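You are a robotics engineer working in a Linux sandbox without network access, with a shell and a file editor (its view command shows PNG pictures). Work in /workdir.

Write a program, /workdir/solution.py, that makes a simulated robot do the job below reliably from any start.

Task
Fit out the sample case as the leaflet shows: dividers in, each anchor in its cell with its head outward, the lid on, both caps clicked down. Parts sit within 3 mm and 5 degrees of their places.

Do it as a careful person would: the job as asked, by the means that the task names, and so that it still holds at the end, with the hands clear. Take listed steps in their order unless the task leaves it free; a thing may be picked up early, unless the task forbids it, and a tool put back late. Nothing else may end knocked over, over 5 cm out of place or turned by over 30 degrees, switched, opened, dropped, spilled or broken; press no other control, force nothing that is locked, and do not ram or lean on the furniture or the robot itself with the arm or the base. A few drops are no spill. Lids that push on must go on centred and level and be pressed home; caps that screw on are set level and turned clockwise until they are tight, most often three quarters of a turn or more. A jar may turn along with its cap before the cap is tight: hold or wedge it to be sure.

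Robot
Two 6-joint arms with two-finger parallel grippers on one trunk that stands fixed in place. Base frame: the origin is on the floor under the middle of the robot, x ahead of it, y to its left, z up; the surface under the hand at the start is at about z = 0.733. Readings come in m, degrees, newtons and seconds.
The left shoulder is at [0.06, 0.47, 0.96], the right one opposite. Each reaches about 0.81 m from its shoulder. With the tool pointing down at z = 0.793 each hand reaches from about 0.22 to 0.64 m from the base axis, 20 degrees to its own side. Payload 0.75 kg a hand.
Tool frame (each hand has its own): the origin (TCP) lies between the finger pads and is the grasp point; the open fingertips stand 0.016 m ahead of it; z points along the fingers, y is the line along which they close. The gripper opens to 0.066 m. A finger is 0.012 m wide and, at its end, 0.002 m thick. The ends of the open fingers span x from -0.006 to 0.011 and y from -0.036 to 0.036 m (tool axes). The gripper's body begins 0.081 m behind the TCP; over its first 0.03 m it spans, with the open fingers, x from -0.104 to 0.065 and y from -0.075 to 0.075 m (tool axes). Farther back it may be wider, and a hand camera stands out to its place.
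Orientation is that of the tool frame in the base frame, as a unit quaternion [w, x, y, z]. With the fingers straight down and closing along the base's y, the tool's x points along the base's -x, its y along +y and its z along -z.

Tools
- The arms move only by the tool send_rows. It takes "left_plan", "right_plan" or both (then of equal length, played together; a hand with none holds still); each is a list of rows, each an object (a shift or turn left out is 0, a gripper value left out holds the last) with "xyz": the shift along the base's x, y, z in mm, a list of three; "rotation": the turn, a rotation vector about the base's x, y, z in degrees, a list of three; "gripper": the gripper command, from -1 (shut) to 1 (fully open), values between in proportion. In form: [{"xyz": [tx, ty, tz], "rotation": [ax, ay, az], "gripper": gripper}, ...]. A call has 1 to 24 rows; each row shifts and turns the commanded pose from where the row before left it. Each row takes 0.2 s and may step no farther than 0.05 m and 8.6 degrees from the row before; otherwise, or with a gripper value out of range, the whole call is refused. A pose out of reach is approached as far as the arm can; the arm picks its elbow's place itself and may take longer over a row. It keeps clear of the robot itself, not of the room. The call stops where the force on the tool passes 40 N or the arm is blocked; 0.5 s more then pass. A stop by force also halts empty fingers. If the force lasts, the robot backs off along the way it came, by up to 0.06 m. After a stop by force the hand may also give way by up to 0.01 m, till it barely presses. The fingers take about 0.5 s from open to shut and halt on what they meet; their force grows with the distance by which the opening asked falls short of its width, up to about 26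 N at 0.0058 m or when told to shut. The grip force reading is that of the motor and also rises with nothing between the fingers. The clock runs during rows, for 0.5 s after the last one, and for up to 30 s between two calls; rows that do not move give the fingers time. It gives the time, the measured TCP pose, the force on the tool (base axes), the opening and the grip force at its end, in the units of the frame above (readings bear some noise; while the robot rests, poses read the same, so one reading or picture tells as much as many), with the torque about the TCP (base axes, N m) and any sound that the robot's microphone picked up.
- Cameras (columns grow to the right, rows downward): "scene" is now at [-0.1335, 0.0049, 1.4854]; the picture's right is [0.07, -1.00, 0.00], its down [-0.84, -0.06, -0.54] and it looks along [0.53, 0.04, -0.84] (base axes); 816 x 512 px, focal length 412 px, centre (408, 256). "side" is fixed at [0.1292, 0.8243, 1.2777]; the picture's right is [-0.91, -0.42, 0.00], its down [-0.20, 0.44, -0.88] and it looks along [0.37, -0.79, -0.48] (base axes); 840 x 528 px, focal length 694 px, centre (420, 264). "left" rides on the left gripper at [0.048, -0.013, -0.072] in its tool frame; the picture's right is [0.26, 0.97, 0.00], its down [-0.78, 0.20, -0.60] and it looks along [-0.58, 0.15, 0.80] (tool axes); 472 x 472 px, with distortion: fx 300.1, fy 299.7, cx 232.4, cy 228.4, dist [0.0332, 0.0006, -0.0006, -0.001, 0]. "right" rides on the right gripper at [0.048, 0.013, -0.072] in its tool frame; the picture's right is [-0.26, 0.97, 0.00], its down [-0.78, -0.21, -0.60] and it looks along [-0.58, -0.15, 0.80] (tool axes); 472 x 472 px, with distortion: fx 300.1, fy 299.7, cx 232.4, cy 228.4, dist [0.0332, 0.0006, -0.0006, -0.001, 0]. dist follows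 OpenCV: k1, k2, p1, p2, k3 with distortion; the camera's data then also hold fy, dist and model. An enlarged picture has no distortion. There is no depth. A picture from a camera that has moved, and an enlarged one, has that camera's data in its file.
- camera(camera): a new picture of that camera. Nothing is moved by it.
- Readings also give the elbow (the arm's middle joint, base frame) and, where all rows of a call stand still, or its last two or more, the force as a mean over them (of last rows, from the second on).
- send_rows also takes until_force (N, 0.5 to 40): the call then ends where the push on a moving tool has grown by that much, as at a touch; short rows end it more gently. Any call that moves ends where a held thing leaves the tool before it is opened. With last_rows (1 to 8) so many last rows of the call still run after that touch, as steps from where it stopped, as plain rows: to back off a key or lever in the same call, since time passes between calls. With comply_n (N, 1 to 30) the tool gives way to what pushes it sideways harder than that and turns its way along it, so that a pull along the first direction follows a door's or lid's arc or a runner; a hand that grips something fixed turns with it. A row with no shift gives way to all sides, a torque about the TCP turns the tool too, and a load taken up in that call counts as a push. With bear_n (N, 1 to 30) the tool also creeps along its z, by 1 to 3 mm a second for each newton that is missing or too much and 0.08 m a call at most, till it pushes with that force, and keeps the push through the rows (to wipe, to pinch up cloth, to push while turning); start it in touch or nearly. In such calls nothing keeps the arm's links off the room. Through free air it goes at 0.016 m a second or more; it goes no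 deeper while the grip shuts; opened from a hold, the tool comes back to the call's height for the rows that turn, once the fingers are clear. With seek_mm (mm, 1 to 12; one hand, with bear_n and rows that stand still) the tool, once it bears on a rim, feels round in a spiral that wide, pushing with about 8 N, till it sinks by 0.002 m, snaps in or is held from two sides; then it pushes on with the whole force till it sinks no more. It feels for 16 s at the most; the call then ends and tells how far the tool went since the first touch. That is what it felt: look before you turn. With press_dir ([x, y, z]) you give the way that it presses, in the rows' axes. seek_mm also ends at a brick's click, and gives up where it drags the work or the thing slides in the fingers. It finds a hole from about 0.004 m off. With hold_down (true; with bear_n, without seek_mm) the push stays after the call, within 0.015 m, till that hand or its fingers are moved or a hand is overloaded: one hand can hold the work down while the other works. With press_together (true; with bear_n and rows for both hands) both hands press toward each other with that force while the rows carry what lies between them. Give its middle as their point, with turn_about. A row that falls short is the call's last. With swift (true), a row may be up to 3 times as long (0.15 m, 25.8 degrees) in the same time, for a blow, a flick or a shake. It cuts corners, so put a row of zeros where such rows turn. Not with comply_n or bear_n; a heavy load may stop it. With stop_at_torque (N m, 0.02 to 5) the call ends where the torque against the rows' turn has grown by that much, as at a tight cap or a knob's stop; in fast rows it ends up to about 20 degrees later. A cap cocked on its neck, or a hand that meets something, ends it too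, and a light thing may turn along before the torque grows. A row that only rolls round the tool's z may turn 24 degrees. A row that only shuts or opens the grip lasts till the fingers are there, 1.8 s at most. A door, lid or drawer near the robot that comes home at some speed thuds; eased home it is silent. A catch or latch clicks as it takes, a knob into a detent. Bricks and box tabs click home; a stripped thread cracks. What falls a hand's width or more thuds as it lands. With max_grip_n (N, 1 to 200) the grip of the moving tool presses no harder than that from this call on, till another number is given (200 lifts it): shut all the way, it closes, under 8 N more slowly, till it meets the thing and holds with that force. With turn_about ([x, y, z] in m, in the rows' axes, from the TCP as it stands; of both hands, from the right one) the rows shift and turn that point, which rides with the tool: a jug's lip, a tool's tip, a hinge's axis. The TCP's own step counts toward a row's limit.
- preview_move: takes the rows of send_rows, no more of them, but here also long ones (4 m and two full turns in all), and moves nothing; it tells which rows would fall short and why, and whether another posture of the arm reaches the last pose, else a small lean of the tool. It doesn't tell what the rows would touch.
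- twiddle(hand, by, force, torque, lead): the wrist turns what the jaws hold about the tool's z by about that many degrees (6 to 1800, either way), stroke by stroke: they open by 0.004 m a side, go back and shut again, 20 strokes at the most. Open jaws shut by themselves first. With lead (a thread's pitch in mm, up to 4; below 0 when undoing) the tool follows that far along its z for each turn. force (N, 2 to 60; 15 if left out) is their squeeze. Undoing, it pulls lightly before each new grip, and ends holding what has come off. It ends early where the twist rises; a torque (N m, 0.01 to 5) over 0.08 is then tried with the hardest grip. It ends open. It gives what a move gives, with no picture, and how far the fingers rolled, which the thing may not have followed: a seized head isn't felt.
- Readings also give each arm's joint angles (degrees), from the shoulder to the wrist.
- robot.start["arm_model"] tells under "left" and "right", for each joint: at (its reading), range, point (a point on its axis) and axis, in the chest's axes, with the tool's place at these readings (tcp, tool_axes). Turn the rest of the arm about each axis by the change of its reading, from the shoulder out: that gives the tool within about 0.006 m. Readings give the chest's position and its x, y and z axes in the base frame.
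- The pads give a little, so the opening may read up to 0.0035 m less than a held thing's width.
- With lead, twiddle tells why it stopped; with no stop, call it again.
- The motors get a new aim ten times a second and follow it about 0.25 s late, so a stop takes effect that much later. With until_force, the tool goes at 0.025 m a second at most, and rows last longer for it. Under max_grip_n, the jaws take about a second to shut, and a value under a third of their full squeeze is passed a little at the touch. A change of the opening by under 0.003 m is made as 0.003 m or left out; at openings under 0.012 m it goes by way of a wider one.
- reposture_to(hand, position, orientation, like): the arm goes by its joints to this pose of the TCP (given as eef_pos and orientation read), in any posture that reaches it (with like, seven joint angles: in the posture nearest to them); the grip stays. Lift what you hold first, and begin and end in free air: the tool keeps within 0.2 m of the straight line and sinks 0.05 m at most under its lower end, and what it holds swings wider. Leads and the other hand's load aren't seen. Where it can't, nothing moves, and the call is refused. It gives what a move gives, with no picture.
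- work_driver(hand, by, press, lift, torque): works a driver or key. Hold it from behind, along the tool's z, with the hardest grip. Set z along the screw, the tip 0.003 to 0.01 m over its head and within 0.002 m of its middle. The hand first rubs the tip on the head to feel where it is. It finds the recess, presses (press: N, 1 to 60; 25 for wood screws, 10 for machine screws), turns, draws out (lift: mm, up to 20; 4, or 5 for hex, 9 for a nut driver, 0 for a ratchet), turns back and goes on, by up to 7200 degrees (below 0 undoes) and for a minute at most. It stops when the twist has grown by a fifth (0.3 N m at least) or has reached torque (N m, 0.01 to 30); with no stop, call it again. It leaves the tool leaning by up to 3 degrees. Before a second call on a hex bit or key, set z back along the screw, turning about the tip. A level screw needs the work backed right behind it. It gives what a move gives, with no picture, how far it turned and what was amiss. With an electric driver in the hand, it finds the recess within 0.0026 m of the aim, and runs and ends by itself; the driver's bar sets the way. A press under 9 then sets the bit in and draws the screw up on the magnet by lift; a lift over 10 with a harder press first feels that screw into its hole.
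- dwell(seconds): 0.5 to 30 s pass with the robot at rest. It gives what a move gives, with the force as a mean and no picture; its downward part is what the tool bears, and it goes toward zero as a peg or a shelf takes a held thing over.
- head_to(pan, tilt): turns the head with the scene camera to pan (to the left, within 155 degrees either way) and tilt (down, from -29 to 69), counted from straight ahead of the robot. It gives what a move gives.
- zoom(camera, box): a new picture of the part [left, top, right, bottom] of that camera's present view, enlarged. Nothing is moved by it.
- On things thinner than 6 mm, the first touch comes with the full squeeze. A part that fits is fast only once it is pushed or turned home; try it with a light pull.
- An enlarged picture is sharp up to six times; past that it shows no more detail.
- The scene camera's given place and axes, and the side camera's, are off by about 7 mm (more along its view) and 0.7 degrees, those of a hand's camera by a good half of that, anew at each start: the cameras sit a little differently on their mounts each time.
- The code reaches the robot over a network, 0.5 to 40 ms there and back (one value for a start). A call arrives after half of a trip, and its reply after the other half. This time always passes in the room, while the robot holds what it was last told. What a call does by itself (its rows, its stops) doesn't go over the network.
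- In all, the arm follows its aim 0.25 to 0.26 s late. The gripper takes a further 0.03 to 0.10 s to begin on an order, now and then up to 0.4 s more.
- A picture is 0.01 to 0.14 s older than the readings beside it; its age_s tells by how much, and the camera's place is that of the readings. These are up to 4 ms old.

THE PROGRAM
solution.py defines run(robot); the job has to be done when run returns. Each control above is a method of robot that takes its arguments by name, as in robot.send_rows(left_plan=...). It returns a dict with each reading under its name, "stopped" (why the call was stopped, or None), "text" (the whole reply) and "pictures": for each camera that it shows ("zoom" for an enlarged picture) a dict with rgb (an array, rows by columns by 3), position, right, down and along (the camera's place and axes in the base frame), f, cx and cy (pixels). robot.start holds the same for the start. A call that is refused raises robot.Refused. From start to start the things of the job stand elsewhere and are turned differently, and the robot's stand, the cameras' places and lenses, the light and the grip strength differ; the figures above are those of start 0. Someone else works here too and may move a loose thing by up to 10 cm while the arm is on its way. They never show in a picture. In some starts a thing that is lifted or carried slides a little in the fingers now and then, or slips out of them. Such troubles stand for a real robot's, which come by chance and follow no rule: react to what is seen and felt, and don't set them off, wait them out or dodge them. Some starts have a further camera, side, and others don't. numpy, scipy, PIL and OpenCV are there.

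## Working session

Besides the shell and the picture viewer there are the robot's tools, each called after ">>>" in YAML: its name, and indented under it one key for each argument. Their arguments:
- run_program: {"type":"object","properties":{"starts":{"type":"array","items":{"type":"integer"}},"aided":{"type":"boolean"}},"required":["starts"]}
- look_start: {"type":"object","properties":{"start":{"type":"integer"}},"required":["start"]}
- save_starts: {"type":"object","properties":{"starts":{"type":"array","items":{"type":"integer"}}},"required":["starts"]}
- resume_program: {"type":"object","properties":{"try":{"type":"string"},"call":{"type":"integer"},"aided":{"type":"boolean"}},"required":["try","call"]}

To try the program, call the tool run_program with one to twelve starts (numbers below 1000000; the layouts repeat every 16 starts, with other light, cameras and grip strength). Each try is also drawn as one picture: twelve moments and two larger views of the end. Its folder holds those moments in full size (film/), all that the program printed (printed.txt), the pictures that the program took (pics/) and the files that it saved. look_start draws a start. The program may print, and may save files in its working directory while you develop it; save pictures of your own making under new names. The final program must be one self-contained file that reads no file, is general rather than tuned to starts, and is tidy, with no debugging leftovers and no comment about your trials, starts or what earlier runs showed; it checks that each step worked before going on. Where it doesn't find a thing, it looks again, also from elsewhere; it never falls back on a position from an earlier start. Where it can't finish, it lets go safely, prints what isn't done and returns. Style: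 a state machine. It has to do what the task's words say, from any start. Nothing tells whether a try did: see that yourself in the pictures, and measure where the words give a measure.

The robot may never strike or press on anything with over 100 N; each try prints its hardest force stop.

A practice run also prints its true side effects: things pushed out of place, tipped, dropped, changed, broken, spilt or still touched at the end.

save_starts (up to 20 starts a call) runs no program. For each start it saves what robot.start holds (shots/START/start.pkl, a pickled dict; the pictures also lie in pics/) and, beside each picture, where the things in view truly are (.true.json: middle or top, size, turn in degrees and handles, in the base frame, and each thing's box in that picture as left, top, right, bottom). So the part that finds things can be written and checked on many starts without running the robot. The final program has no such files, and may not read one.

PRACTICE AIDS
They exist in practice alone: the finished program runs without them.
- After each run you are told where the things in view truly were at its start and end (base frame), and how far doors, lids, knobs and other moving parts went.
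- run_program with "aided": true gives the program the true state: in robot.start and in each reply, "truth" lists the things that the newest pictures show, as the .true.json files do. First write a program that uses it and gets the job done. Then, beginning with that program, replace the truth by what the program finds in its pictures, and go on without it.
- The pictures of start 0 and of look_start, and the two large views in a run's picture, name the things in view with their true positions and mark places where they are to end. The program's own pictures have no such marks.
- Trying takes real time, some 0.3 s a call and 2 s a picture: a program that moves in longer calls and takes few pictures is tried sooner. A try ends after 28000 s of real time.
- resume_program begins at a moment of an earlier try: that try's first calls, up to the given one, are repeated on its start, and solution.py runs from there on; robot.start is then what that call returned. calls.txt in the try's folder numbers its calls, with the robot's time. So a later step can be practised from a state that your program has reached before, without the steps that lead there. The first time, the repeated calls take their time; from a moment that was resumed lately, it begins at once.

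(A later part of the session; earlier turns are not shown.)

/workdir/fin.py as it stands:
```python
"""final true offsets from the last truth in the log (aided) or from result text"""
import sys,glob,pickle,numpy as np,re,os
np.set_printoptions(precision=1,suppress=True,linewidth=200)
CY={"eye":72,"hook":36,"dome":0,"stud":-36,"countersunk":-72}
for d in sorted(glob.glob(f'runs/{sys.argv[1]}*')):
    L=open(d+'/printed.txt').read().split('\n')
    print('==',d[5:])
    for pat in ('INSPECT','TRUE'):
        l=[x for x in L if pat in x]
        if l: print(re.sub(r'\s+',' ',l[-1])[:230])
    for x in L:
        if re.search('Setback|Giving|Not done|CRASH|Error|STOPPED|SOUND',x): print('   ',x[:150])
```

>>> run_program:
  starts: [300,301,302,303,304,305,306,307,308,309,310,311]
  aided: true

```text
start 300: the program ran to its end; ended at 1637 s after 1123 calls; force stops 0; side effects: none; picture: runs/066_start300/film.png
truly, at the start (base frame, m): wooden sample case middle [0.446, -0.032, 0.749], turned -92.0 degrees; red cross divider middle [0.282, -0.378, 0.748], turned -90.0 degrees; white long divider middle [0.308, -0.378, 0.748], turned -90.0 degrees; white long divider middle [0.334, -0.377, 0.748], turned -90.0 degrees; white long divider middle [0.36, -0.377, 0.748], turned -90.0 degrees; white long divider middle [0.386, -0.377, 0.748], turned -90.0 degrees; gold countersunk anchor middle [0.478, 0.313, 0.734], turned 92.0 degrees; gold stud anchor middle [0.319, 0.189, 0.735], turned 97.0 degrees; gold dome anchor middle [0.534, 0.353, 0.735], turned -102.0 degrees; gold hook anchor middle [0.392, 0.178, 0.736], turned 75.0 degrees; gold eye anchor middle [0.298, 0.319, 0.736], turned 99.0 degrees; silver countersunk anchor middle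 [0.377, 0.337, 0.734], turned -83.0 degrees; silver stud anchor middle [0.544, 0.231, 0.735], turned 94.0 degrees; silver dome anchor middle [0.251, 0.121, 0.735], turned -89.0 degrees; silver hook anchor middle [0.498, 0.196, 0.736], turned -86.0 degrees; silver eye anchor middle [0.423, 0.314, 0.736], turned 92.0 degrees
truly, at the end (base frame, m): wooden sample case middle [0.353, 0.024, 0.749], turned -82.0 degrees; red cross divider middle [0.353, 0.024, 0.745], turned 8.0 degrees; white long divider middle [0.299, 0.017, 0.745], turned -82.0 degrees; white long divider middle [0.334, 0.022, 0.745], turned -82.0 degrees; white long divider middle [0.37, 0.027, 0.745], turned -82.0 degrees; white long divider middle [0.406, 0.031, 0.745], turned -82.0 degrees; gold countersunk anchor middle [0.274, 0.069, 0.74], turned 143.0 degrees; gold stud anchor middle [0.308, 0.073, 0.741], turned 36.0 degrees; gold dome anchor middle [0.344, 0.078, 0.741], turned 98.0 degrees; gold hook anchor middle [0.38, 0.084, 0.741], turned 8.0 degrees; gold eye anchor middle [0.416, 0.089, 0.742], turned 74.0 degrees; silver countersunk anchor middle [0.29, -0.04, 0.74], turned -82.0 degrees; silver stud anchor middle [0.326, -0.035, 0.741], turned -149.0 degrees; silver dome anchor middle [0.361, -0.031, 0.741], turned -88.0 degrees; silver hook anchor middle [0.395, -0.025, 0.741], turned -172.0 degrees; silver eye anchor middle [0.43, -0.021, 0.742], turned -23.0 degrees

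start 301: the program ran to its end; ended at 1761 s after 1165 calls; force stops 0; side effects: none; picture: runs/066_start301/film.png
truly, at the start (base frame, m): wooden sample case middle [0.598, 0.027, 0.759], turned -80.0 degrees; red cross divider middle [0.375, -0.292, 0.757], turned -87.0 degrees; white long divider middle [0.401, -0.29, 0.757], turned -87.0 degrees; white long divider middle [0.427, -0.289, 0.757], turned -87.0 degrees; white long divider middle [0.453, -0.288, 0.757], turned -87.0 degrees; white long divider middle [0.479, -0.287, 0.757], turned -87.0 degrees; gold countersunk anchor middle [0.584, 0.389, 0.743], turned 93.0 degrees; gold stud anchor middle [0.47, 0.274, 0.744], turned 91.0 degrees; gold dome anchor middle [0.701, 0.324, 0.744], turned -69.0 degrees; gold hook anchor middle [0.524, 0.27, 0.745], turned 96.0 degrees; gold eye anchor middle [0.386, 0.396, 0.745], turned 111.0 degrees; silver countersunk anchor middle [0.444, 0.391, 0.743], turned -89.0 degrees; silver stud anchor middle [0.625, 0.266, 0.744], turned 89.0 degrees; silver dome anchor middle [0.408, 0.208, 0.744], turned -77.0 degrees; silver hook anchor middle [0.573, 0.252, 0.745], turned -89.0 degrees; silver eye anchor middle [0.517, 0.396, 0.745], turned 81.0 degrees
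truly, at the end (base frame, m): wooden sample case middle [0.378, 0.037, 0.759], turned -89.0 degrees; red cross divider middle [0.378, 0.037, 0.754], turned 1.0 degrees; white long divider middle [0.324, 0.036, 0.754], turned -89.0 degrees; white long divider middle [0.36, 0.036, 0.754], turned -89.0 degrees; white long divider middle [0.396, 0.037, 0.754], turned -89.0 degrees; white long divider middle [0.432, 0.038, 0.754], turned -89.0 degrees; gold countersunk anchor middle [0.303, 0.091, 0.75], turned 16.0 degrees; gold stud anchor middle [0.342, 0.092, 0.75], turned 90.0 degrees; gold dome anchor middle [0.377, 0.092, 0.751], turned 8.0 degrees; gold hook anchor middle [0.414, 0.092, 0.751], turned 0.0 degrees; gold eye anchor middle [0.449, 0.093, 0.751], turned 90.0 degrees; silver countersunk anchor middle [0.307, -0.02, 0.75], turned -89.0 degrees; silver stud anchor middle [0.342, -0.019, 0.75], turned -5.0 degrees; silver dome anchor middle [0.378, -0.018, 0.751], turned -87.0 degrees; silver hook anchor middle [0.414, -0.018, 0.751], turned -180.0 degrees; silver eye anchor middle [0.45, -0.018, 0.751], turned -90.0 degrees

start 302: the program ran to its end; ended at 1525 s after 1065 calls; force stops 0; side effects: none; picture: runs/066_start302/film.png
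truly, at the start (base frame, m): wooden sample case middle [0.452, 0.015, 0.764], turned -93.0 degrees; red cross divider middle [0.27, -0.268, 0.763], turned -91.0 degrees; white long divider middle [0.296, -0.268, 0.763], turned -91.0 degrees; white long divider middle [0.322, -0.268, 0.763], turned -91.0 degrees; white long divider middle [0.348, -0.269, 0.763], turned -91.0 degrees; white long divider middle [0.374, -0.269, 0.763], turned -91.0 degrees; gold countersunk anchor middle [0.519, 0.416, 0.749], turned 81.0 degrees; gold stud anchor middle [0.372, 0.239, 0.749], turned 90.0 degrees; gold dome anchor middle [0.605, 0.364, 0.749], turned -126.0 degrees; gold hook anchor middle [0.445, 0.233, 0.75], turned 76.0 degrees; gold eye anchor middle [0.313, 0.277, 0.75], turned 105.0 degrees; silver countersunk anchor middle [0.374, 0.384, 0.749], turned -93.0 degrees; silver stud anchor middle [0.617, 0.124, 0.749], turned 90.0 degrees; silver dome anchor middle [0.287, 0.124, 0.749], turned -106.0 degrees; silver hook anchor middle [0.516, 0.295, 0.75], turned -75.0 degrees; silver eye anchor middle [0.44, 0.391, 0.75], turned 92.0 degrees
truly, at the end (base frame, m): wooden sample case middle [0.345, 0.032, 0.764], turned -93.0 degrees; red cross divider middle [0.345, 0.032, 0.76], turned -3.0 degrees; white long divider middle [0.29, 0.036, 0.76], turned -93.0 degrees; white long divider middle [0.326, 0.033, 0.76], turned -93.0 degrees; white long divider middle [0.363, 0.031, 0.76], turned -93.0 degrees; white long divider middle [0.398, 0.029, 0.76], turned -93.0 degrees; gold countersunk anchor middle [0.275, 0.092, 0.755], turned 39.0 degrees; gold stud anchor middle [0.311, 0.09, 0.756], turned 98.0 degrees; gold dome anchor middle [0.347, 0.088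, 0.756], turned 69.0 degrees; gold hook anchor middle [0.383, 0.086, 0.756], turned -2.0 degrees; gold eye anchor middle [0.42, 0.085, 0.757], turned 135.0 degrees; silver countersunk anchor middle [0.27, -0.018, 0.755], turned -93.0 degrees; silver stud anchor middle [0.306, -0.022, 0.756], turned -9.0 degrees; silver dome anchor middle [0.341, -0.022, 0.756], turned -93.0 degrees; silver hook anchor middle [0.377, -0.025, 0.756], turned 177.0 degrees; silver eye anchor middle [0.413, -0.027, 0.757], turned -102.0 degrees

start 303: the program ran to its end; ended at 1563 s after 1063 calls; force stops 0; side effects: none; picture: runs/066_start303/film.png
truly, at the start (base frame, m): wooden sample case middle [0.478, 0.074, 0.755], turned 5.0 degrees; red cross divider middle [0.339, -0.258, 0.754], turned -55.0 degrees; white long divider middle [0.36, -0.243, 0.754], turned -55.0 degrees; white long divider middle [0.382, -0.228, 0.754], turned -55.0 degrees; white long divider middle [0.403, -0.213, 0.754], turned -55.0 degrees; white long divider middle [0.424, -0.198, 0.754], turned -55.0 degrees; gold countersunk anchor middle [0.48, 0.434, 0.74], turned 88.0 degrees; gold stud anchor middle [0.378, 0.315, 0.74], turned 102.0 degrees; gold dome anchor middle [0.639, 0.352, 0.74], turned -107.0 degrees; gold hook anchor middle [0.44, 0.252, 0.741], turned 94.0 degrees; gold eye anchor middle [0.254, 0.412, 0.741], turned 94.0 degrees; silver countersunk anchor middle [0.363, 0.441, 0.74], turned -96.0 degrees; silver stud anchor middle [0.56, 0.26, 0.74], turned 93.0 degrees; silver dome anchor middle [0.316, 0.293, 0.74], turned -72.0 degrees; silver hook anchor middle [0.487, 0.264, 0.741], turned -84.0 degrees; silver eye anchor middle [0.426,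 0.439, 0.741], turned 99.0 degrees
truly, at the end (base frame, m): wooden sample case middle [0.345, 0.048, 0.755], turned 36.0 degrees; red cross divider middle [0.345, 0.048, 0.751], turned -54.0 degrees; white long divider middle [0.378, 0.004, 0.751], turned 36.0 degrees; white long divider middle [0.356, 0.033, 0.751], turned -144.0 degrees; white long divider middle [0.335, 0.063, 0.751], turned -144.0 degrees; white long divider middle [0.313, 0.091, 0.751], turned -144.0 degrees; gold countersunk anchor middle [0.343, -0.043, 0.746], turned -157.0 degrees; gold stud anchor middle [0.322, -0.013, 0.747], turned -145.0 degrees; gold dome anchor middle [0.301, 0.016, 0.747], turned -90.0 degrees; gold hook anchor middle [0.279, 0.045, 0.747], turned 126.0 degrees; gold eye anchor middle [0.258, 0.072, 0.748], turned -64.0 degrees; silver countersunk anchor middle [0.432, 0.023, 0.746], turned 36.0 degrees; silver stud anchor middle [0.41, 0.052, 0.747], turned 30.0 degrees; silver dome anchor middle [0.389, 0.081, 0.747], turned -18.0 degrees; silver hook anchor middle [0.369, 0.11, 0.747], turned -54.0 degrees; silver eye anchor middle [0.348, 0.139, 0.748], turned 44.0 degrees

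start 304: the program ran to its end; ended at 1780 s after 1188 calls; force stops 0; side effects: none; picture: runs/066_start304/film.png
truly, at the start (base frame, m): wooden sample case middle [0.49, -0.068, 0.75], turned -92.0 degrees; red cross divider middle [0.301, -0.331, 0.749], turned -108.0 degrees; white long divider middle [0.326, -0.339, 0.749], turned -108.0 degrees; white long divider middle [0.35, -0.347, 0.749], turned -108.0 degrees; white long divider middle [0.375, -0.355, 0.749], turned -108.0 degrees; white long divider middle [0.4, -0.363, 0.749], turned -108.0 degrees; gold countersunk anchor middle [0.51, 0.314, 0.735], turned 81.0 degrees; gold stud anchor middle [0.335, 0.171, 0.735], turned 117.0 degrees; gold dome anchor middle [0.705, 0.206, 0.735], turned -52.0 degrees; gold hook anchor middle [0.431, 0.142, 0.736], turned 107.0 degrees; gold eye anchor middle [0.298, 0.288, 0.736], turned 82.0 degrees; silver countersunk anchor middle [0.401, 0.326, 0.735], turned -91.0 degrees; silver stud anchor middle [0.6, 0.149, 0.735], turned 95.0 degrees; silver dome anchor middle [0.299, 0.05, 0.735], turned -111.0 degrees; silver hook anchor middle [0.503, 0.166, 0.736], turned -87.0 degrees; silver eye anchor middle [0.45, 0.301, 0.736], turned 87.0 degrees
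truly, at the end (base frame, m): wooden sample case middle [0.342, 0.021, 0.75], turned -81.0 degrees; red cross divider middle [0.342, 0.021, 0.746], turned -171.0 degrees; white long divider middle [0.288, 0.012, 0.746], turned -81.0 degrees; white long divider middle [0.323, 0.018, 0.746], turned -81.0 degrees; white long divider middle [0.359, 0.023, 0.746], turned -81.0 degrees; white long divider middle [0.395, 0.029, 0.746], turned -81.0 degrees; gold countersunk anchor middle [0.263, 0.064, 0.741], turned 156.0 degrees; gold stud anchor middle [0.298, 0.07, 0.742], turned 77.0 degrees; gold dome anchor middle [0.334, 0.075, 0.742], turned 16.0 degrees; gold hook anchor middle [0.369, 0.081, 0.742], turned 9.0 degrees; gold eye anchor middle [0.402, 0.086, 0.743], turned 33.0 degrees; silver countersunk anchor middle [0.278, -0.046, 0.741], turned -82.0 degrees; silver stud anchor middle [0.314, -0.039, 0.742], turned 2.0 degrees; silver dome anchor middle [0.349, -0.034, 0.742], turned -18.0 degrees; silver hook anchor middle [0.385, -0.03, 0.742], turned -172.0 degrees; silver eye anchor middle [0.421, -0.023, 0.743], turned -80.0 degrees

start 305: the program ran to its end; ended at 1541 s after 1053 calls; force stops 0; side effects: none; picture: runs/066_start305/film.png
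truly, at the start (base frame, m): wooden sample case middle [0.553, 0.057, 0.763], turned -91.0 degrees; red cross divider middle [0.34, -0.237, 0.761], turned -105.0 degrees; white long divider middle [0.365, -0.244, 0.761], turned -105.0 degrees; white long divider middle [0.39, -0.251, 0.761], turned -105.0 degrees; white long divider middle [0.415, -0.257, 0.761], turned -105.0 degrees; white long divider middle [0.44, -0.264, 0.761], turned -105.0 degrees; gold countersunk anchor middle [0.544, 0.451, 0.747], turned 94.0 degrees; gold stud anchor middle [0.404, 0.188, 0.748], turned 90.0 degrees; gold dome anchor middle [0.692, 0.426, 0.748], turned -109.0 degrees; gold hook anchor middle [0.481, 0.267, 0.749], turned 96.0 degrees; gold eye anchor middle [0.342, 0.422, 0.749], turned 122.0 degrees; silver countersunk anchor middle [0.422, 0.405, 0.747], turned -94.0 degrees; silver stud anchor middle [0.638, 0.288, 0.748], turned 106.0 degrees; silver dome anchor middle [0.341, 0.236, 0.748], turned -73.0 degrees; silver hook anchor middle [0.572, 0.309, 0.749], turned -93.0 degrees; silver eye anchor middle [0.486, 0.453, 0.749], turned 106.0 degrees
truly, at the end (base frame, m): wooden sample case middle [0.349, 0.029, 0.763], turned -91.0 degrees; red cross divider middle [0.349, 0.029, 0.758], turned 179.0 degrees; white long divider middle [0.294, 0.03, 0.758], turned -91.0 degrees; white long divider middle [0.331, 0.029, 0.758], turned -91.0 degrees; white long divider middle [0.366, 0.029, 0.758], turned -91.0 degrees; white long divider middle [0.403, 0.028, 0.758], turned -91.0 degrees; gold countersunk anchor middle [0.279, 0.086, 0.754], turned 120.0 degrees; gold stud anchor middle [0.313, 0.086, 0.754], turned 72.0 degrees; gold dome anchor middle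 [0.349, 0.084, 0.755], turned 6.0 degrees; gold hook anchor middle [0.386, 0.085, 0.755], turned -1.0 degrees; gold eye anchor middle [0.421, 0.084, 0.755], turned 73.0 degrees; silver countersunk anchor middle [0.277, -0.025, 0.754], turned -91.0 degrees; silver stud anchor middle [0.313, -0.025, 0.754], turned -7.0 degrees; silver dome anchor middle [0.347, -0.024, 0.755], turned -95.0 degrees; silver hook anchor middle [0.384, -0.026, 0.755], turned 179.0 degrees; silver eye anchor middle [0.42, -0.026, 0.755], turned -89.0 degrees

start 306: the program ran to its end; ended at 1047 s after 756 calls; force stops 0; side effects: none; picture: runs/066_start306/film.png
truly, at the start (base frame, m): wooden sample case middle [0.572, -0.122, 0.763], turned 11.0 degrees; red cross divider middle [0.324, -0.388, 0.762], turned -104.0 degrees; white long divider middle [0.349, -0.394, 0.762], turned -104.0 degrees; white long divider middle [0.374, -0.4, 0.762], turned -104.0 degrees; white long divider middle [0.4, -0.407, 0.762], turned -104.0 degrees; white long divider middle [0.425, -0.413, 0.762], turned -104.0 degrees; gold countersunk anchor middle [0.71, 0.149, 0.748], turned 82.0 degrees; gold stud anchor middle [0.467, 0.099, 0.749], turned 77.0 degrees; gold dome anchor middle [0.622, 0.296, 0.749], turned -80.0 degrees; gold hook anchor middle [0.537, 0.13, 0.75], turned 73.0 degrees; gold eye anchor middle [0.38, 0.29, 0.75], turned 79.0 degrees; silver countersunk anchor middle [0.476, 0.295, 0.748], turned -95.0 degrees; silver stud anchor middle [0.651, 0.12, 0.749], turned 91.0 degrees; silver dome anchor middle [0.394, 0.144, 0.749], turned -107.0 degrees; silver hook anchor middle [0.602, 0.132, 0.75], turned -97.0 degrees; silver eye anchor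 middle [0.53, 0.279, 0.75], turned 68.0 degrees
truly, at the end (base frame, m): wooden sample case middle [0.37, 0.047, 0.763], turned 84.0 degrees; red cross divider middle [0.37, 0.047, 0.759], turned 174.0 degrees; white long divider middle [0.316, 0.053, 0.759], turned -96.0 degrees; white long divider middle [0.352, 0.049, 0.759], turned -96.0 degrees; white long divider middle [0.388, 0.045, 0.759], turned -96.0 degrees; white long divider middle [0.423, 0.04, 0.759], turned -96.0 degrees; gold countersunk anchor middle [0.755, 0.133, 0.748], turned -26.0 degrees; gold stud anchor middle [0.399, -0.013, 0.755], turned -97.0 degrees; gold dome anchor middle [0.362, -0.008, 0.755], turned -48.0 degrees; gold hook anchor middle [0.329, -0.003, 0.755], turned 174.0 degrees; gold eye anchor middle [0.294, 0.0, 0.756], turned -163.0 degrees; silver countersunk anchor middle [0.476, 0.295, 0.748], turned -95.0 degrees; silver stud anchor middle [0.651, 0.12, 0.749], turned 91.0 degrees; silver dome anchor middle [0.545, 0.453, 0.749], turned -17.0 degrees; silver hook anchor middle [0.602, 0.132, 0.75], turned -97.0 degrees; silver eye anchor middle [0.53, 0.279, 0.75], turned 68.0 degrees

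start 307: the program ran to its end; ended at 2258 s after 1386 calls; force stops 0; side effects: none; picture: runs/066_start307/film.png
truly, at the start (base frame, m): wooden sample case middle [0.529, -0.036, 0.755], turned -91.0 degrees; red cross divider middle [0.327, -0.387, 0.753], turned -67.0 degrees; white long divider middle [0.351, -0.377, 0.753], turned -67.0 degrees; white long divider middle [0.375, -0.366, 0.753], turned -67.0 degrees; white long divider middle [0.399, -0.356, 0.753], turned -67.0 degrees; white long divider middle [0.423, -0.346, 0.753], turned -67.0 degrees; gold countersunk anchor middle [0.501, 0.344, 0.739], turned 91.0 degrees; gold stud anchor middle [0.378, 0.142, 0.74], turned 68.0 degrees; gold dome anchor middle [0.646, 0.213, 0.74], turned -100.0 degrees; gold hook anchor middle [0.442, 0.227, 0.741], turned 95.0 degrees; gold eye anchor middle [0.323, 0.352, 0.741], turned 92.0 degrees; silver countersunk anchor middle [0.374, 0.327, 0.739], turned -79.0 degrees; silver stud anchor middle [0.59, 0.207, 0.74], turned 94.0 degrees; silver dome anchor middle [0.297, 0.166, 0.74], turned -90.0 degrees; silver hook anchor middle [0.529, 0.227, 0.741], turned -76.0 degrees; silver eye anchor middle [0.433, 0.346, 0.741], turned 102.0 degrees
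truly, at the end (base frame, m): wooden sample case middle [0.344, 0.03, 0.755], turned -91.0 degrees; red cross divider middle [0.344, 0.029, 0.75], turned -2.0 degrees; white long divider middle [0.29, 0.031, 0.75], turned -91.0 degrees; white long divider middle [0.326, 0.03, 0.75], turned -91.0 degrees; white long divider middle [0.362, 0.029, 0.75], turned -91.0 degrees; white long divider middle [0.398, 0.028, 0.75], turned -91.0 degrees; gold countersunk anchor middle [0.274, 0.087, 0.746], turned 97.0 degrees; gold stud anchor middle [0.31, 0.085, 0.746], turned 110.0 degrees; gold dome anchor middle [0.346, 0.085, 0.746], turned 7.0 degrees; gold hook anchor middle [0.381, 0.085, 0.747], turned -1.0 degrees; gold eye anchor middle [0.417, 0.084, 0.747], turned 107.0 degrees; silver countersunk anchor middle [0.271, -0.024, 0.746], turned -95.0 degrees; silver stud anchor middle [0.307, -0.026, 0.746], turned -95.0 degrees; silver dome anchor middle [0.343, -0.026, 0.746], turned -100.0 degrees; silver hook anchor middle [0.378, -0.026, 0.747], turned 177.0 degrees; silver eye anchor middle [0.413, -0.027, 0.747], turned -95.0 degrees

start 308: the program ran to its end; ended at 1607 s after 1065 calls; force stops 0; side effects: none; picture: runs/066_start308/film.png
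truly, at the start (base frame, m): wooden sample case middle [0.548, -0.027, 0.762], turned 100.0 degrees; red cross divider middle [0.389, -0.324, 0.761], turned -96.0 degrees; white long divider middle [0.415, -0.327, 0.761], turned -96.0 degrees; white long divider middle [0.441, -0.33, 0.761], turned -96.0 degrees; white long divider middle [0.467, -0.332, 0.761], turned -96.0 degrees; white long divider middle [0.493, -0.335, 0.761], turned -96.0 degrees; gold countersunk anchor middle [0.573, 0.355, 0.747], turned 80.0 degrees; gold stud anchor middle [0.47, 0.222, 0.748], turned 98.0 degrees; gold dome anchor middle [0.739, 0.365, 0.748], turned -124.0 degrees; gold hook anchor middle [0.523, 0.196, 0.749], turned 90.0 degrees; gold eye anchor middle [0.352, 0.313, 0.749], turned 88.0 degrees; silver countersunk anchor middle [0.448, 0.385, 0.747], turned -98.0 degrees; silver stud anchor middle [0.666, 0.197, 0.748], turned 95.0 degrees; silver dome anchor middle [0.377, 0.14, 0.748], turned -85.0 degrees; silver hook anchor middle [0.588, 0.203, 0.749], turned -103.0 degrees; silver eye anchor middle [0.5, 0.374, 0.749], turned 90.0 degrees
truly, at the end (base frame, m): wooden sample case middle [0.37, 0.027, 0.762], turned 89.0 degrees; red cross divider middle [0.37, 0.027, 0.758], turned 179.0 degrees; white long divider middle [0.317, 0.028, 0.758], turned -91.0 degrees; white long divider middle [0.352, 0.027, 0.758], turned -91.0 degrees; white long divider middle [0.388, 0.027, 0.758], turned -91.0 degrees; white long divider middle [0.425, 0.026, 0.758], turned -91.0 degrees; gold countersunk anchor middle [0.441, -0.029, 0.753], turned -140.0 degrees; gold stud anchor middle [0.405, -0.029, 0.754], turned -36.0 degrees; gold dome anchor middle [0.37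, -0.028, 0.754], turned -179.0 degrees; gold hook anchor middle [0.333, -0.028, 0.754], turned 179.0 degrees; gold eye anchor middle [0.298, -0.028, 0.755], turned -98.0 degrees; silver countersunk anchor middle [0.442, 0.082, 0.753], turned 89.0 degrees; silver stud anchor middle [0.408, 0.082, 0.754], turned 173.0 degrees; silver dome anchor middle [0.371, 0.083, 0.754], turned 89.0 degrees; silver hook anchor middle [0.335, 0.083, 0.754], turned -1.0 degrees; silver eye anchor middle [0.298, 0.083, 0.755], turned 41.0 degrees

start 309: the program ran to its end; ended at 1613 s after 1127 calls; force stops 0; side effects: none; picture: runs/066_start309/film.png
truly, at the start (base frame, m): wooden sample case middle [0.495, 0.011, 0.76], turned -89.0 degrees; red cross divider middle [0.309, -0.305, 0.759], turned -87.0 degrees; white long divider middle [0.335, -0.304, 0.759], turned -87.0 degrees; white long divider middle [0.361, -0.302, 0.759], turned -87.0 degrees; white long divider middle [0.387, -0.301, 0.759], turned -87.0 degrees; white long divider middle [0.413, -0.3, 0.759], turned -87.0 degrees; gold countersunk anchor middle [0.536, 0.351, 0.745], turned 99.0 degrees; gold stud anchor middle [0.402, 0.217, 0.745], turned 81.0 degrees; gold dome anchor middle [0.586, 0.365, 0.745], turned -90.0 degrees; gold hook anchor middle [0.475, 0.229, 0.746], turned 89.0 degrees; gold eye anchor middle [0.33, 0.405, 0.746], turned 89.0 degrees; silver countersunk anchor middle [0.419, 0.413, 0.745], turned -92.0 degrees; silver stud anchor middle [0.58, 0.219, 0.745], turned 98.0 degrees; silver dome anchor middle [0.347, 0.147, 0.745], turned -87.0 degrees; silver hook anchor middle [0.527, 0.235, 0.746], turned -90.0 degrees; silver eye anchor middle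 [0.47, 0.364, 0.746], turned 87.0 degrees
truly, at the end (base frame, m): wooden sample case middle [0.354, 0.039, 0.76], turned -89.0 degrees; red cross divider middle [0.354, 0.039, 0.756], turned 1.0 degrees; white long divider middle [0.3, 0.038, 0.756], turned -89.0 degrees; white long divider middle [0.336, 0.039, 0.756], turned -89.0 degrees; white long divider middle [0.373, 0.039, 0.756], turned -89.0 degrees; white long divider middle [0.408, 0.04, 0.756], turned -89.0 degrees; gold countersunk anchor middle [0.281, 0.093, 0.751], turned 82.0 degrees; gold stud anchor middle [0.317, 0.092, 0.752], turned 110.0 degrees; gold dome anchor middle [0.353, 0.093, 0.752], turned 93.0 degrees; gold hook anchor middle [0.389, 0.095, 0.752], turned 1.0 degrees; gold eye anchor middle [0.425, 0.095, 0.753], turned 112.0 degrees; silver countersunk anchor middle [0.284, -0.018, 0.751], turned -89.0 degrees; silver stud anchor middle [0.319, -0.016, 0.752], turned -4.0 degrees; silver dome anchor middle [0.356, -0.016, 0.752], turned -100.0 degrees; silver hook anchor middle [0.391, -0.015, 0.752], turned -179.0 degrees; silver eye anchor middle [0.428, -0.014, 0.753], turned -111.0 degrees

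start 310: the program ran to its end; ended at 1732 s after 1190 calls; force stops 0; side effects: none; picture: runs/066_start310/film.png
truly, at the start (base frame, m): wooden sample case middle [0.502, -0.012, 0.755], turned -74.0 degrees; red cross divider middle [0.308, -0.343, 0.754], turned -86.0 degrees; white long divider middle [0.334, -0.341, 0.754], turned -86.0 degrees; white long divider middle [0.36, -0.339, 0.754], turned -86.0 degrees; white long divider middle [0.386, -0.337, 0.754], turned -86.0 degrees; white long divider middle [0.412, -0.335, 0.754], turned -86.0 degrees; gold countersunk anchor middle [0.463, 0.366, 0.74], turned 100.0 degrees; gold stud anchor middle [0.351, 0.204, 0.74], turned 68.0 degrees; gold dome anchor middle [0.59, 0.31, 0.74], turned -83.0 degrees; gold hook anchor middle [0.421, 0.209, 0.741], turned 97.0 degrees; gold eye anchor middle [0.26, 0.316, 0.741], turned 99.0 degrees; silver countersunk anchor middle [0.329, 0.358, 0.74], turned -81.0 degrees; silver stud anchor middle [0.549, 0.211, 0.74], turned 95.0 degrees; silver dome anchor middle [0.277, 0.191, 0.74], turned -87.0 degrees; silver hook anchor middle [0.478, 0.239, 0.741], turned -75.0 degrees; silver eye anchor middle [0.386, 0.33, 0.741], turned 88.0 degrees
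truly, at the end (base frame, m): wooden sample case middle [0.36, 0.029, 0.755], turned -84.0 degrees; red cross divider middle [0.36, 0.029, 0.751], turned 6.0 degrees; white long divider middle [0.306, 0.023, 0.751], turned -84.0 degrees; white long divider middle [0.342, 0.026, 0.751], turned -84.0 degrees; white long divider middle [0.377, 0.031, 0.751], turned -84.0 degrees; white long divider middle [0.413, 0.034, 0.751], turned -84.0 degrees; gold countersunk anchor middle [0.283, 0.077, 0.746], turned 103.0 degrees; gold stud anchor middle [0.319, 0.081, 0.747], turned 95.0 degrees; gold dome anchor middle [0.355, 0.083, 0.747], turned 138.0 degrees; gold hook anchor middle [0.391, 0.087, 0.747], turned 5.0 degrees; gold eye anchor middle [0.426, 0.091, 0.748], turned 97.0 degrees; silver countersunk anchor middle [0.294, -0.034, 0.746], turned -84.0 degrees; silver stud anchor middle [0.328, -0.03, 0.747], turned -27.0 degrees; silver dome anchor middle [0.365, -0.026, 0.747], turned -73.0 degrees; silver hook anchor middle [0.4, -0.022, 0.747], turned -175.0 degrees; silver eye anchor middle [0.437, -0.021, 0.748], turned -116.0 degrees

start 311: the program ran to its end; ended at 1894 s after 1325 calls; force stops 0; side effects: none; picture: runs/066_start311/film.png
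truly, at the start (base frame, m): wooden sample case middle [0.551, -0.008, 0.763], turned 84.0 degrees; red cross divider middle [0.251, -0.327, 0.761], turned -100.0 degrees; white long divider middle [0.276, -0.332, 0.761], turned -100.0 degrees; white long divider middle [0.302, -0.337, 0.761], turned -100.0 degrees; white long divider middle [0.327, -0.341, 0.761], turned -100.0 degrees; white long divider middle [0.353, -0.346, 0.761], turned -100.0 degrees; gold countersunk anchor middle [0.556, 0.351, 0.747], turned 73.0 degrees; gold stud anchor middle [0.403, 0.199, 0.748], turned 84.0 degrees; gold dome anchor middle [0.672, 0.346, 0.748], turned -112.0 degrees; gold hook anchor middle [0.458, 0.212, 0.749], turned 86.0 degrees; gold eye anchor middle [0.33, 0.272, 0.749], turned 107.0 degrees; silver countersunk anchor middle [0.434, 0.336, 0.747], turned -113.0 degrees; silver stud anchor middle [0.644, 0.21, 0.748], turned 63.0 degrees; silver dome anchor middle [0.326, 0.153, 0.748], turned -73.0 degrees; silver hook anchor middle [0.568, 0.205, 0.749], turned -86.0 degrees; silver eye anchor middle [0.497, 0.359, 0.749], turned 80.0 degrees
truly, at the end (base frame, m): wooden sample case middle [0.34, 0.034, 0.763], turned 95.0 degrees; red cross divider middle [0.34, 0.034, 0.758], turned 5.0 degrees; white long divider middle [0.286, 0.029, 0.758], turned -85.0 degrees; white long divider middle [0.322, 0.032, 0.758], turned -85.0 degrees; white long divider middle [0.357, 0.036, 0.758], turned -85.0 degrees; white long divider middle [0.394, 0.039, 0.758], turned -85.0 degrees; gold countersunk anchor middle [0.416, -0.014, 0.754], turned -38.0 degrees; gold stud anchor middle [0.38, -0.017, 0.754], turned -83.0 degrees; gold dome anchor middle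 [0.345, -0.019, 0.755], turned -164.0 degrees; gold hook anchor middle [0.308, -0.024, 0.755], turned -175.0 degrees; gold eye anchor middle [0.274, -0.028, 0.755], turned -91.0 degrees; silver countersunk anchor middle [0.406, 0.096, 0.754], turned 95.0 degrees; silver stud anchor middle [0.371, 0.092, 0.754], turned 179.0 degrees; silver dome anchor middle [0.335, 0.09, 0.755], turned 83.0 degrees; silver hook anchor middle [0.299, 0.087, 0.755], turned 5.0 degrees; silver eye anchor middle [0.263, 0.083, 0.755], turned 87.0 degrees
```

```bash
cd /workdir && ./py fin.py 066 | grep -v SOUND | grep -v INSPECT | cut -c1-150 | uniq -c; grep -c "pressed 29" runs/066*/printed.txt | grep -v :0; grep -c "snap" runs/066*/printed.txt | tr '\n' ' '; grep -v -E " go | look |gap |sink" runs/066_start306/printed.txt | cut -c1-170 | grep -v "^ *$" | uniq | head -70
```

```text
      1 == 066_start300
      1 1122 1624 TRUE x [-0.6 -0.6 0.8 0.7 -0.1 0.3 -0.6 0.1 -0.8 -0.9] y [-0.6 -0.9 -1.4 -1.7 0. -2. -1.2 0.3 1.1 0.7]
      1 == 066_start301
      1 1164 1749 TRUE x [ 0.3 0.7 0.5 -0.1 0.2 1.2 0.6 -0.5 -0.1 0.3] y [-0. 1. -0. 1. -2. -1. -1. -1. -1. 0.]
      1     Setback: the silver hook anchor has rolled on.
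      1 == 066_start302
      1 1064 1512 TRUE x [-1.8 -0.9 -0.5 -0.6 -0.8 0.3 0.2 -1.3 0.5 -1.6] y [ 0.1 -0.9 -0.9 -1. -1. -1. -1.1 -1.2 -0.1 -0.3]
      1 == 066_start303
      1 1061 1547 TRUE x [-1.2 -0.1 1.1 1. 0.4 0.9 0.9 -0.5 -0.5 0.2] y [-1.4 0.4 -0. 0.2 -0.4 -0.1 0.1 0.8 1. 0.6]
      1     Setback: the silver hook anchor has rolled on.
      1 == 066_start304
      1 1187 1767 TRUE x [ 0.2 -0. 0.9 0.2 0.7 0.8 2.1 -0.1 -0.6 0.7] y [-2.6 0.1 0.5 0.2 0.7 -0.9 -1.5 -1.7 -1. -1.7]
      1     Setback: the first cap is not where it was.
      1 == 066_start305
      1 1052 1529 TRUE x [-1.2 -1.6 0.5 -0.9 -0.3 -1.3 -0.6 -2.4 -0.9 -0.3] y [-1. 0. -1. -1. 1. -0.1 -0. -1.1 0.9 1. ]
      1 == 066_start306
      1  756 962 TRUE x [ 0.4 1. -0. -1.1] y [-1.3 -0.5 2.2 0.9]
      1     Setback: the gold countersunk anchor is not where it was.
      7     Setback: no hand reaches the gold countersunk anchor.
      1     Giving up: could not set aside the gold countersunk anchor.
      1     Not done: gold countersunk anchor, silver eye anchor, silver hook anchor, silver dome anchor, silver stud anchor, silver countersunk anchor, lid, 
      1 == 066_start307
      1 1385 2243 TRUE x [-0.2 -0.6 0.5 1.1 -0.3 0.8 0.4 0.5 1.2 -0.2] y [ 0. 0. 1. 1. 1. -2. -1. -0. -0. -0.]
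      1     1046 1517    STOPPED stopped in row 14 (right hand): the held thing left the tool; the commanded pose is now the measured one
      1     Setback: the right arm stopped: stopped in row 14 (right hand): the held thing left the tool; the commanded pose is now the measured one.
      3     Setback: the left hand is held back.
      2     Setback: no hand reaches the lid.
      1     Setback: the left hand is held back.
      1     Setback: no hand reaches the lid.
      1     Setback: the left hand is held back.
      2     Setback: no hand reaches the lid.
      2     Setback: the left hand is held back.
      1     Setback: no hand reaches the lid.
      1     Setback: the left hand is held back.
      2     Setback: no hand reaches the lid.
      1     Giving up: could not set aside the lid.
      1     Not done: lid, first cap, second cap.
      1 == 066_start308
      1 1064 1594 TRUE x [-1.2 -0.6 0.5 0.1 0.7 -0.3 0.4 0.5 0.2 0.7] y [-1. 0. -1. 0. 0. 1. -0. -0. -1. 1.]
      1 == 066_start309
      1 1126 1600 TRUE x [ 0.3 -0.4 1.5 1.9 0.2 -0.7 -0.4 -0.4 -1.1 0.3] y [-0. -0. -0.1 -0.1 -0. 1.1 0.1 1. 0. 1. ]
      1     Setback: the silver hook anchor has rolled on.
      1 == 066_start310
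      1 1189 1721 TRUE x [ 0.3 0.6 1.3 -0.5 -0.3 2.8 -0.1 -0.3 -0.1 0.3] y [ 0.1 0.9 0.7 0.7 0.4 -0.6 -1.6 -0.8 -2. -0.2]
      1 == 066_start311
      1 1324 1882 TRUE x [-1. 0. 2.3 1.2 1.1 0.5 1.4 0.7 -0.4 0.5] y [-0.8 0.9 -0.4 0.6 0.5 0.4 0.2 0.1 0.1 0.8]
      3     Setback: the gold hook anchor has rolled on.
runs/066_start300/printed.txt:2 runs/066_start301/printed.txt:2 runs/066_start302/printed.txt:2 runs/066_start303/printed.txt:2 runs/066_start304/printed.txt:2 runs/066_start305/printed.txt:2 runs/066_start306/printed.txt:0 runs/066_start307/printed.txt:0 runs/066_start308/printed.txt:2 runs/066_start309/printed.txt:2 runs/066_start310/printed.txt:2 runs/066_start311/printed.txt:2   29   13 SURVEY missing [] case [ 580. -118.] -168 False 11.0
  86  146 SURVEY missing [] case [ 580. -118.] 12 True 11.0
  86  146 ASIDE gold hook anchor left [543. 133.  11.] [-13.  10.] [530. 390.  11.] roll 0
 108  184 LAID gold hook anchor [-2.5  2.6  4.1  3.2 -2.9  2.1]
 108  184 ASIDE gold stud anchor left [473. 103.  10.] [8. 0.] [430. 420.  10.] roll 0
 131  217 LAID gold stud anchor [-0.3  0.4  0.  -0.  -0.  -0.2]
 131  217 ASIDE silver dome anchor left [400. 147.  10.] [-4.  0.] [550. 460.  10.] roll 0
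 154  252 LAID silver dome anchor [-0.  -0.2  0.   0.  -0.   0.1]
 154  252 ASIDE second cap left [368.  20.   9.] [ 5. -0.] [400. 480.   0.] roll -0
 185  295 LAID second cap [ 0.2  0.4  0.   0.  -0.   0. ]
 200  304 SURVEY missing [] case [ 580. -118.] 12 True 11.0
 200  304 SLIDE right [-114.   43.   34.] 11 [(580.0, -118.0, 12), (385.0, 40.0, 92)]
 246  359 SURVEY missing [] case [430.   9.] 74 True 74.0
 246  359 SLIDE left [15. 92. 34.] 11 [(430.0, 9.0, 74), (377.0, 50.0, 84)]
 297  411 SURVEY missing [] case [376.  50.] 84 True 84.0
 297  411 SEAT cross divider right [ 0. -0.] roll -0
 334  472   pressed 5 [335.43  56.09  40.77] [334.96  54.88  40.39]
 342  476 SEATED cross divider [ 0.1 -0.1  0.   0.  -0.1 -0. ] true [0.  0.  0.5] roll -0
 342  476 SEAT long divider 1 right [ 0. -0.] roll -0
 382  532 SEATED long divider 1 [-0.4  0.1 -0.  -0.4  0.4  0. ] true [0.3 0.3 0.5] roll -1
 382  532 SEAT long divider 2 right [0. 0.] roll 0
 420  580 SEATED long divider 2 [ 0.7 -0.4 -0.   0.7  0.2  0. ] true [1.1 0.2 0.5] roll -1
 420  580 SEAT long divider 3 right [-20.   0.] roll -0
 466  642 SEATED long divider 3 [-0.3  0.2 -0.  -0.3  0.2  0. ] true [-0.1 -0.1  0.5] roll -1
 466  642 SEAT long divider 4 right [20.  0.] roll 0
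 512  702 SEATED long divider 4 [-0.1 -0.2 -0.  -0.1  0.1  0. ] true [-0.3 -0.3  0.5] roll -1
 512  702 SEAT gold eye anchor left [5. 0.] roll -2
 546  759 SEATED gold eye anchor [ 0.3 -1.6  0.   0.3 -2.  -0. ] true [ 0.4 -1.3  0.9] roll -5
 546  759 SEAT gold hook anchor left [ 5. -4.] roll -86
 581  814 SEATED gold hook anchor [ 1.3 -1.4  0.   1.3 -3.1 -0. ] true [ 0.5 -2.4  0.7] roll -97
 581  814 SEAT gold dome anchor left [21.  0.] roll 0
 624  869 SEATED gold dome anchor [ 0.2  0.3 -0.   0.2  0.2 -0. ] true [0.1 1.2 0.8] roll -0
 624  869 SEAT gold stud anchor left [21.  0.] roll 0
 667  933 SEATED gold stud anchor [-0.7  0.   0.  -0.7  0.2  0. ] true [-1.1  0.9  0.9] roll -0
 667  933 ASIDE gold countersunk anchor left [716. 154.  10.] [  6. -45.] [540. 390.  10.] roll -0
Setback: the gold countersunk anchor is not where it was.
 689  962 INSPECT x [-0.2 -0.8 -0.3  0.6] y [-2.2 -1.9  0.9  0. ] not seated ['gold countersunk anchor', 'silver eye anchor', 'silver hook anchor', 'silver dome anchor']
 689  962    TRUE x [ 0.4  1.  -0.  -1.1] y [-1.3 -0.5  2.2  0.9]
 693  962 SURVEY missing [] case [376.  50.] 84 True 84.0
Setback: no hand reaches the gold countersunk anchor.
 702  962 INSPECT x [-0.2 -0.9 -0.3  0.6] y [-2.2 -1.9  1.   0. ] not seated ['gold countersunk anchor', 'silver eye anchor', 'silver hook anchor', 'silver dome anchor']
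 702  962    TRUE x [ 0.4  1.  -0.  -1.1] y [-1.3 -0.5  2.2  0.9]
 702  962 SURVEY missing [] case [376.  50.] 84 True 84.0
Setback: no hand reaches the gold countersunk anchor.
 711  962 INSPECT x [-0.2 -0.8 -0.3  0.6] y [-2.2 -2.   1.   0. ] not seated ['gold countersunk anchor', 'silver eye anchor', 'silver hook anchor', 'silver dome anchor']
 711  962    TRUE x [ 0.4  1.  -0.  -1.1] y [-1.3 -0.5  2.2  0.9]
 711  962 SURVEY missing [] case [376.  50.] 84 True 84.0
Setback: no hand reaches the gold countersunk anchor.
 720  962 INSPECT x [-0.2 -0.8 -0.3  0.6] y [-2.2 -2.   1.   0. ] not seated ['gold countersunk anchor', 'silver eye anchor', 'silver hook anchor', 'silver dome anchor']
 720  962    TRUE x [ 0.4  1.  -0.  -1.1] y [-1.3 -0.5  2.2  0.9]
 720  962 SURVEY missing [] case [376.  50.] 84 True 84.0
Setback: no hand reaches the gold countersunk anchor.
 729  962 INSPECT x [-0.2 -0.8 -0.2  0.6] y [-2.2 -1.9  0.9  0. ] not seated ['gold countersunk anchor', 'silver eye anchor', 'silver hook anchor', 'silver dome anchor']
 729  962    TRUE x [ 0.4  1.  -0.  -1.1] y [-1.3 -0.5  2.2  0.9]
 729  962 SURVEY missing [] case [376.  50.] 84 True 84.0
Setback: no hand reaches the gold countersunk anchor.
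 738  962 INSPECT x [-0.2 -0.8 -0.3  0.6] y [-2.2 -1.9  0.9  0. ] not seated ['gold countersunk anchor', 'silver eye anchor', 'silver hook anchor', 'silver dome anchor']
 738  962    TRUE x [ 0.4  1.  -0.  -1.1] y [-1.3 -0.5  2.2  0.9]
 738  962 SURVEY missing [] case [376.  50.] 84 True 84.0
Setback: no hand reaches the gold countersunk anchor.
 747  962 INSPECT x [-0.2 -0.8 -0.3  0.6] y [-2.2 -1.9  1.   0. ] not seated ['gold countersunk anchor', 'silver eye anchor', 'silver hook anchor', 'silver dome anchor']
 747  962    TRUE x [ 0.4  1.  -0.  -1.1] y [-1.3 -0.5  2.2  0.9]
 747  962 SURVEY missing [] case [376.  50.] 84 True 84.0
Setback: no hand reaches the gold countersunk anchor.
 756  962 INSPECT x [-0.2 -0.8 -0.3  0.6] y [-2.2 -1.9  1.   0. ] not seated ['gold countersunk anchor', 'silver eye anchor', 'silver hook anchor', 'silver dome anchor']
 756  962    TRUE x [ 0.4  1.  -0.  -1.1] y [-1.3 -0.5  2.2  0.9]
 756  962 SURVEY missing [] case [376.  50.] 84 True 84.0
Giving up: could not set aside the gold countersunk anchor.
Not done: gold countersunk anchor, silver eye anchor, silver hook anchor, silver dome anchor, silver stud anchor, silver countersunk anchor, lid, first cap, second cap.
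 756  962 RESULT undone ['gold countersunk anchor', 'silver eye anchor', 'silver hook anchor', 'silver dome anchor', 'silver stud anchor', 'silver countersunk anchor', 'l
```

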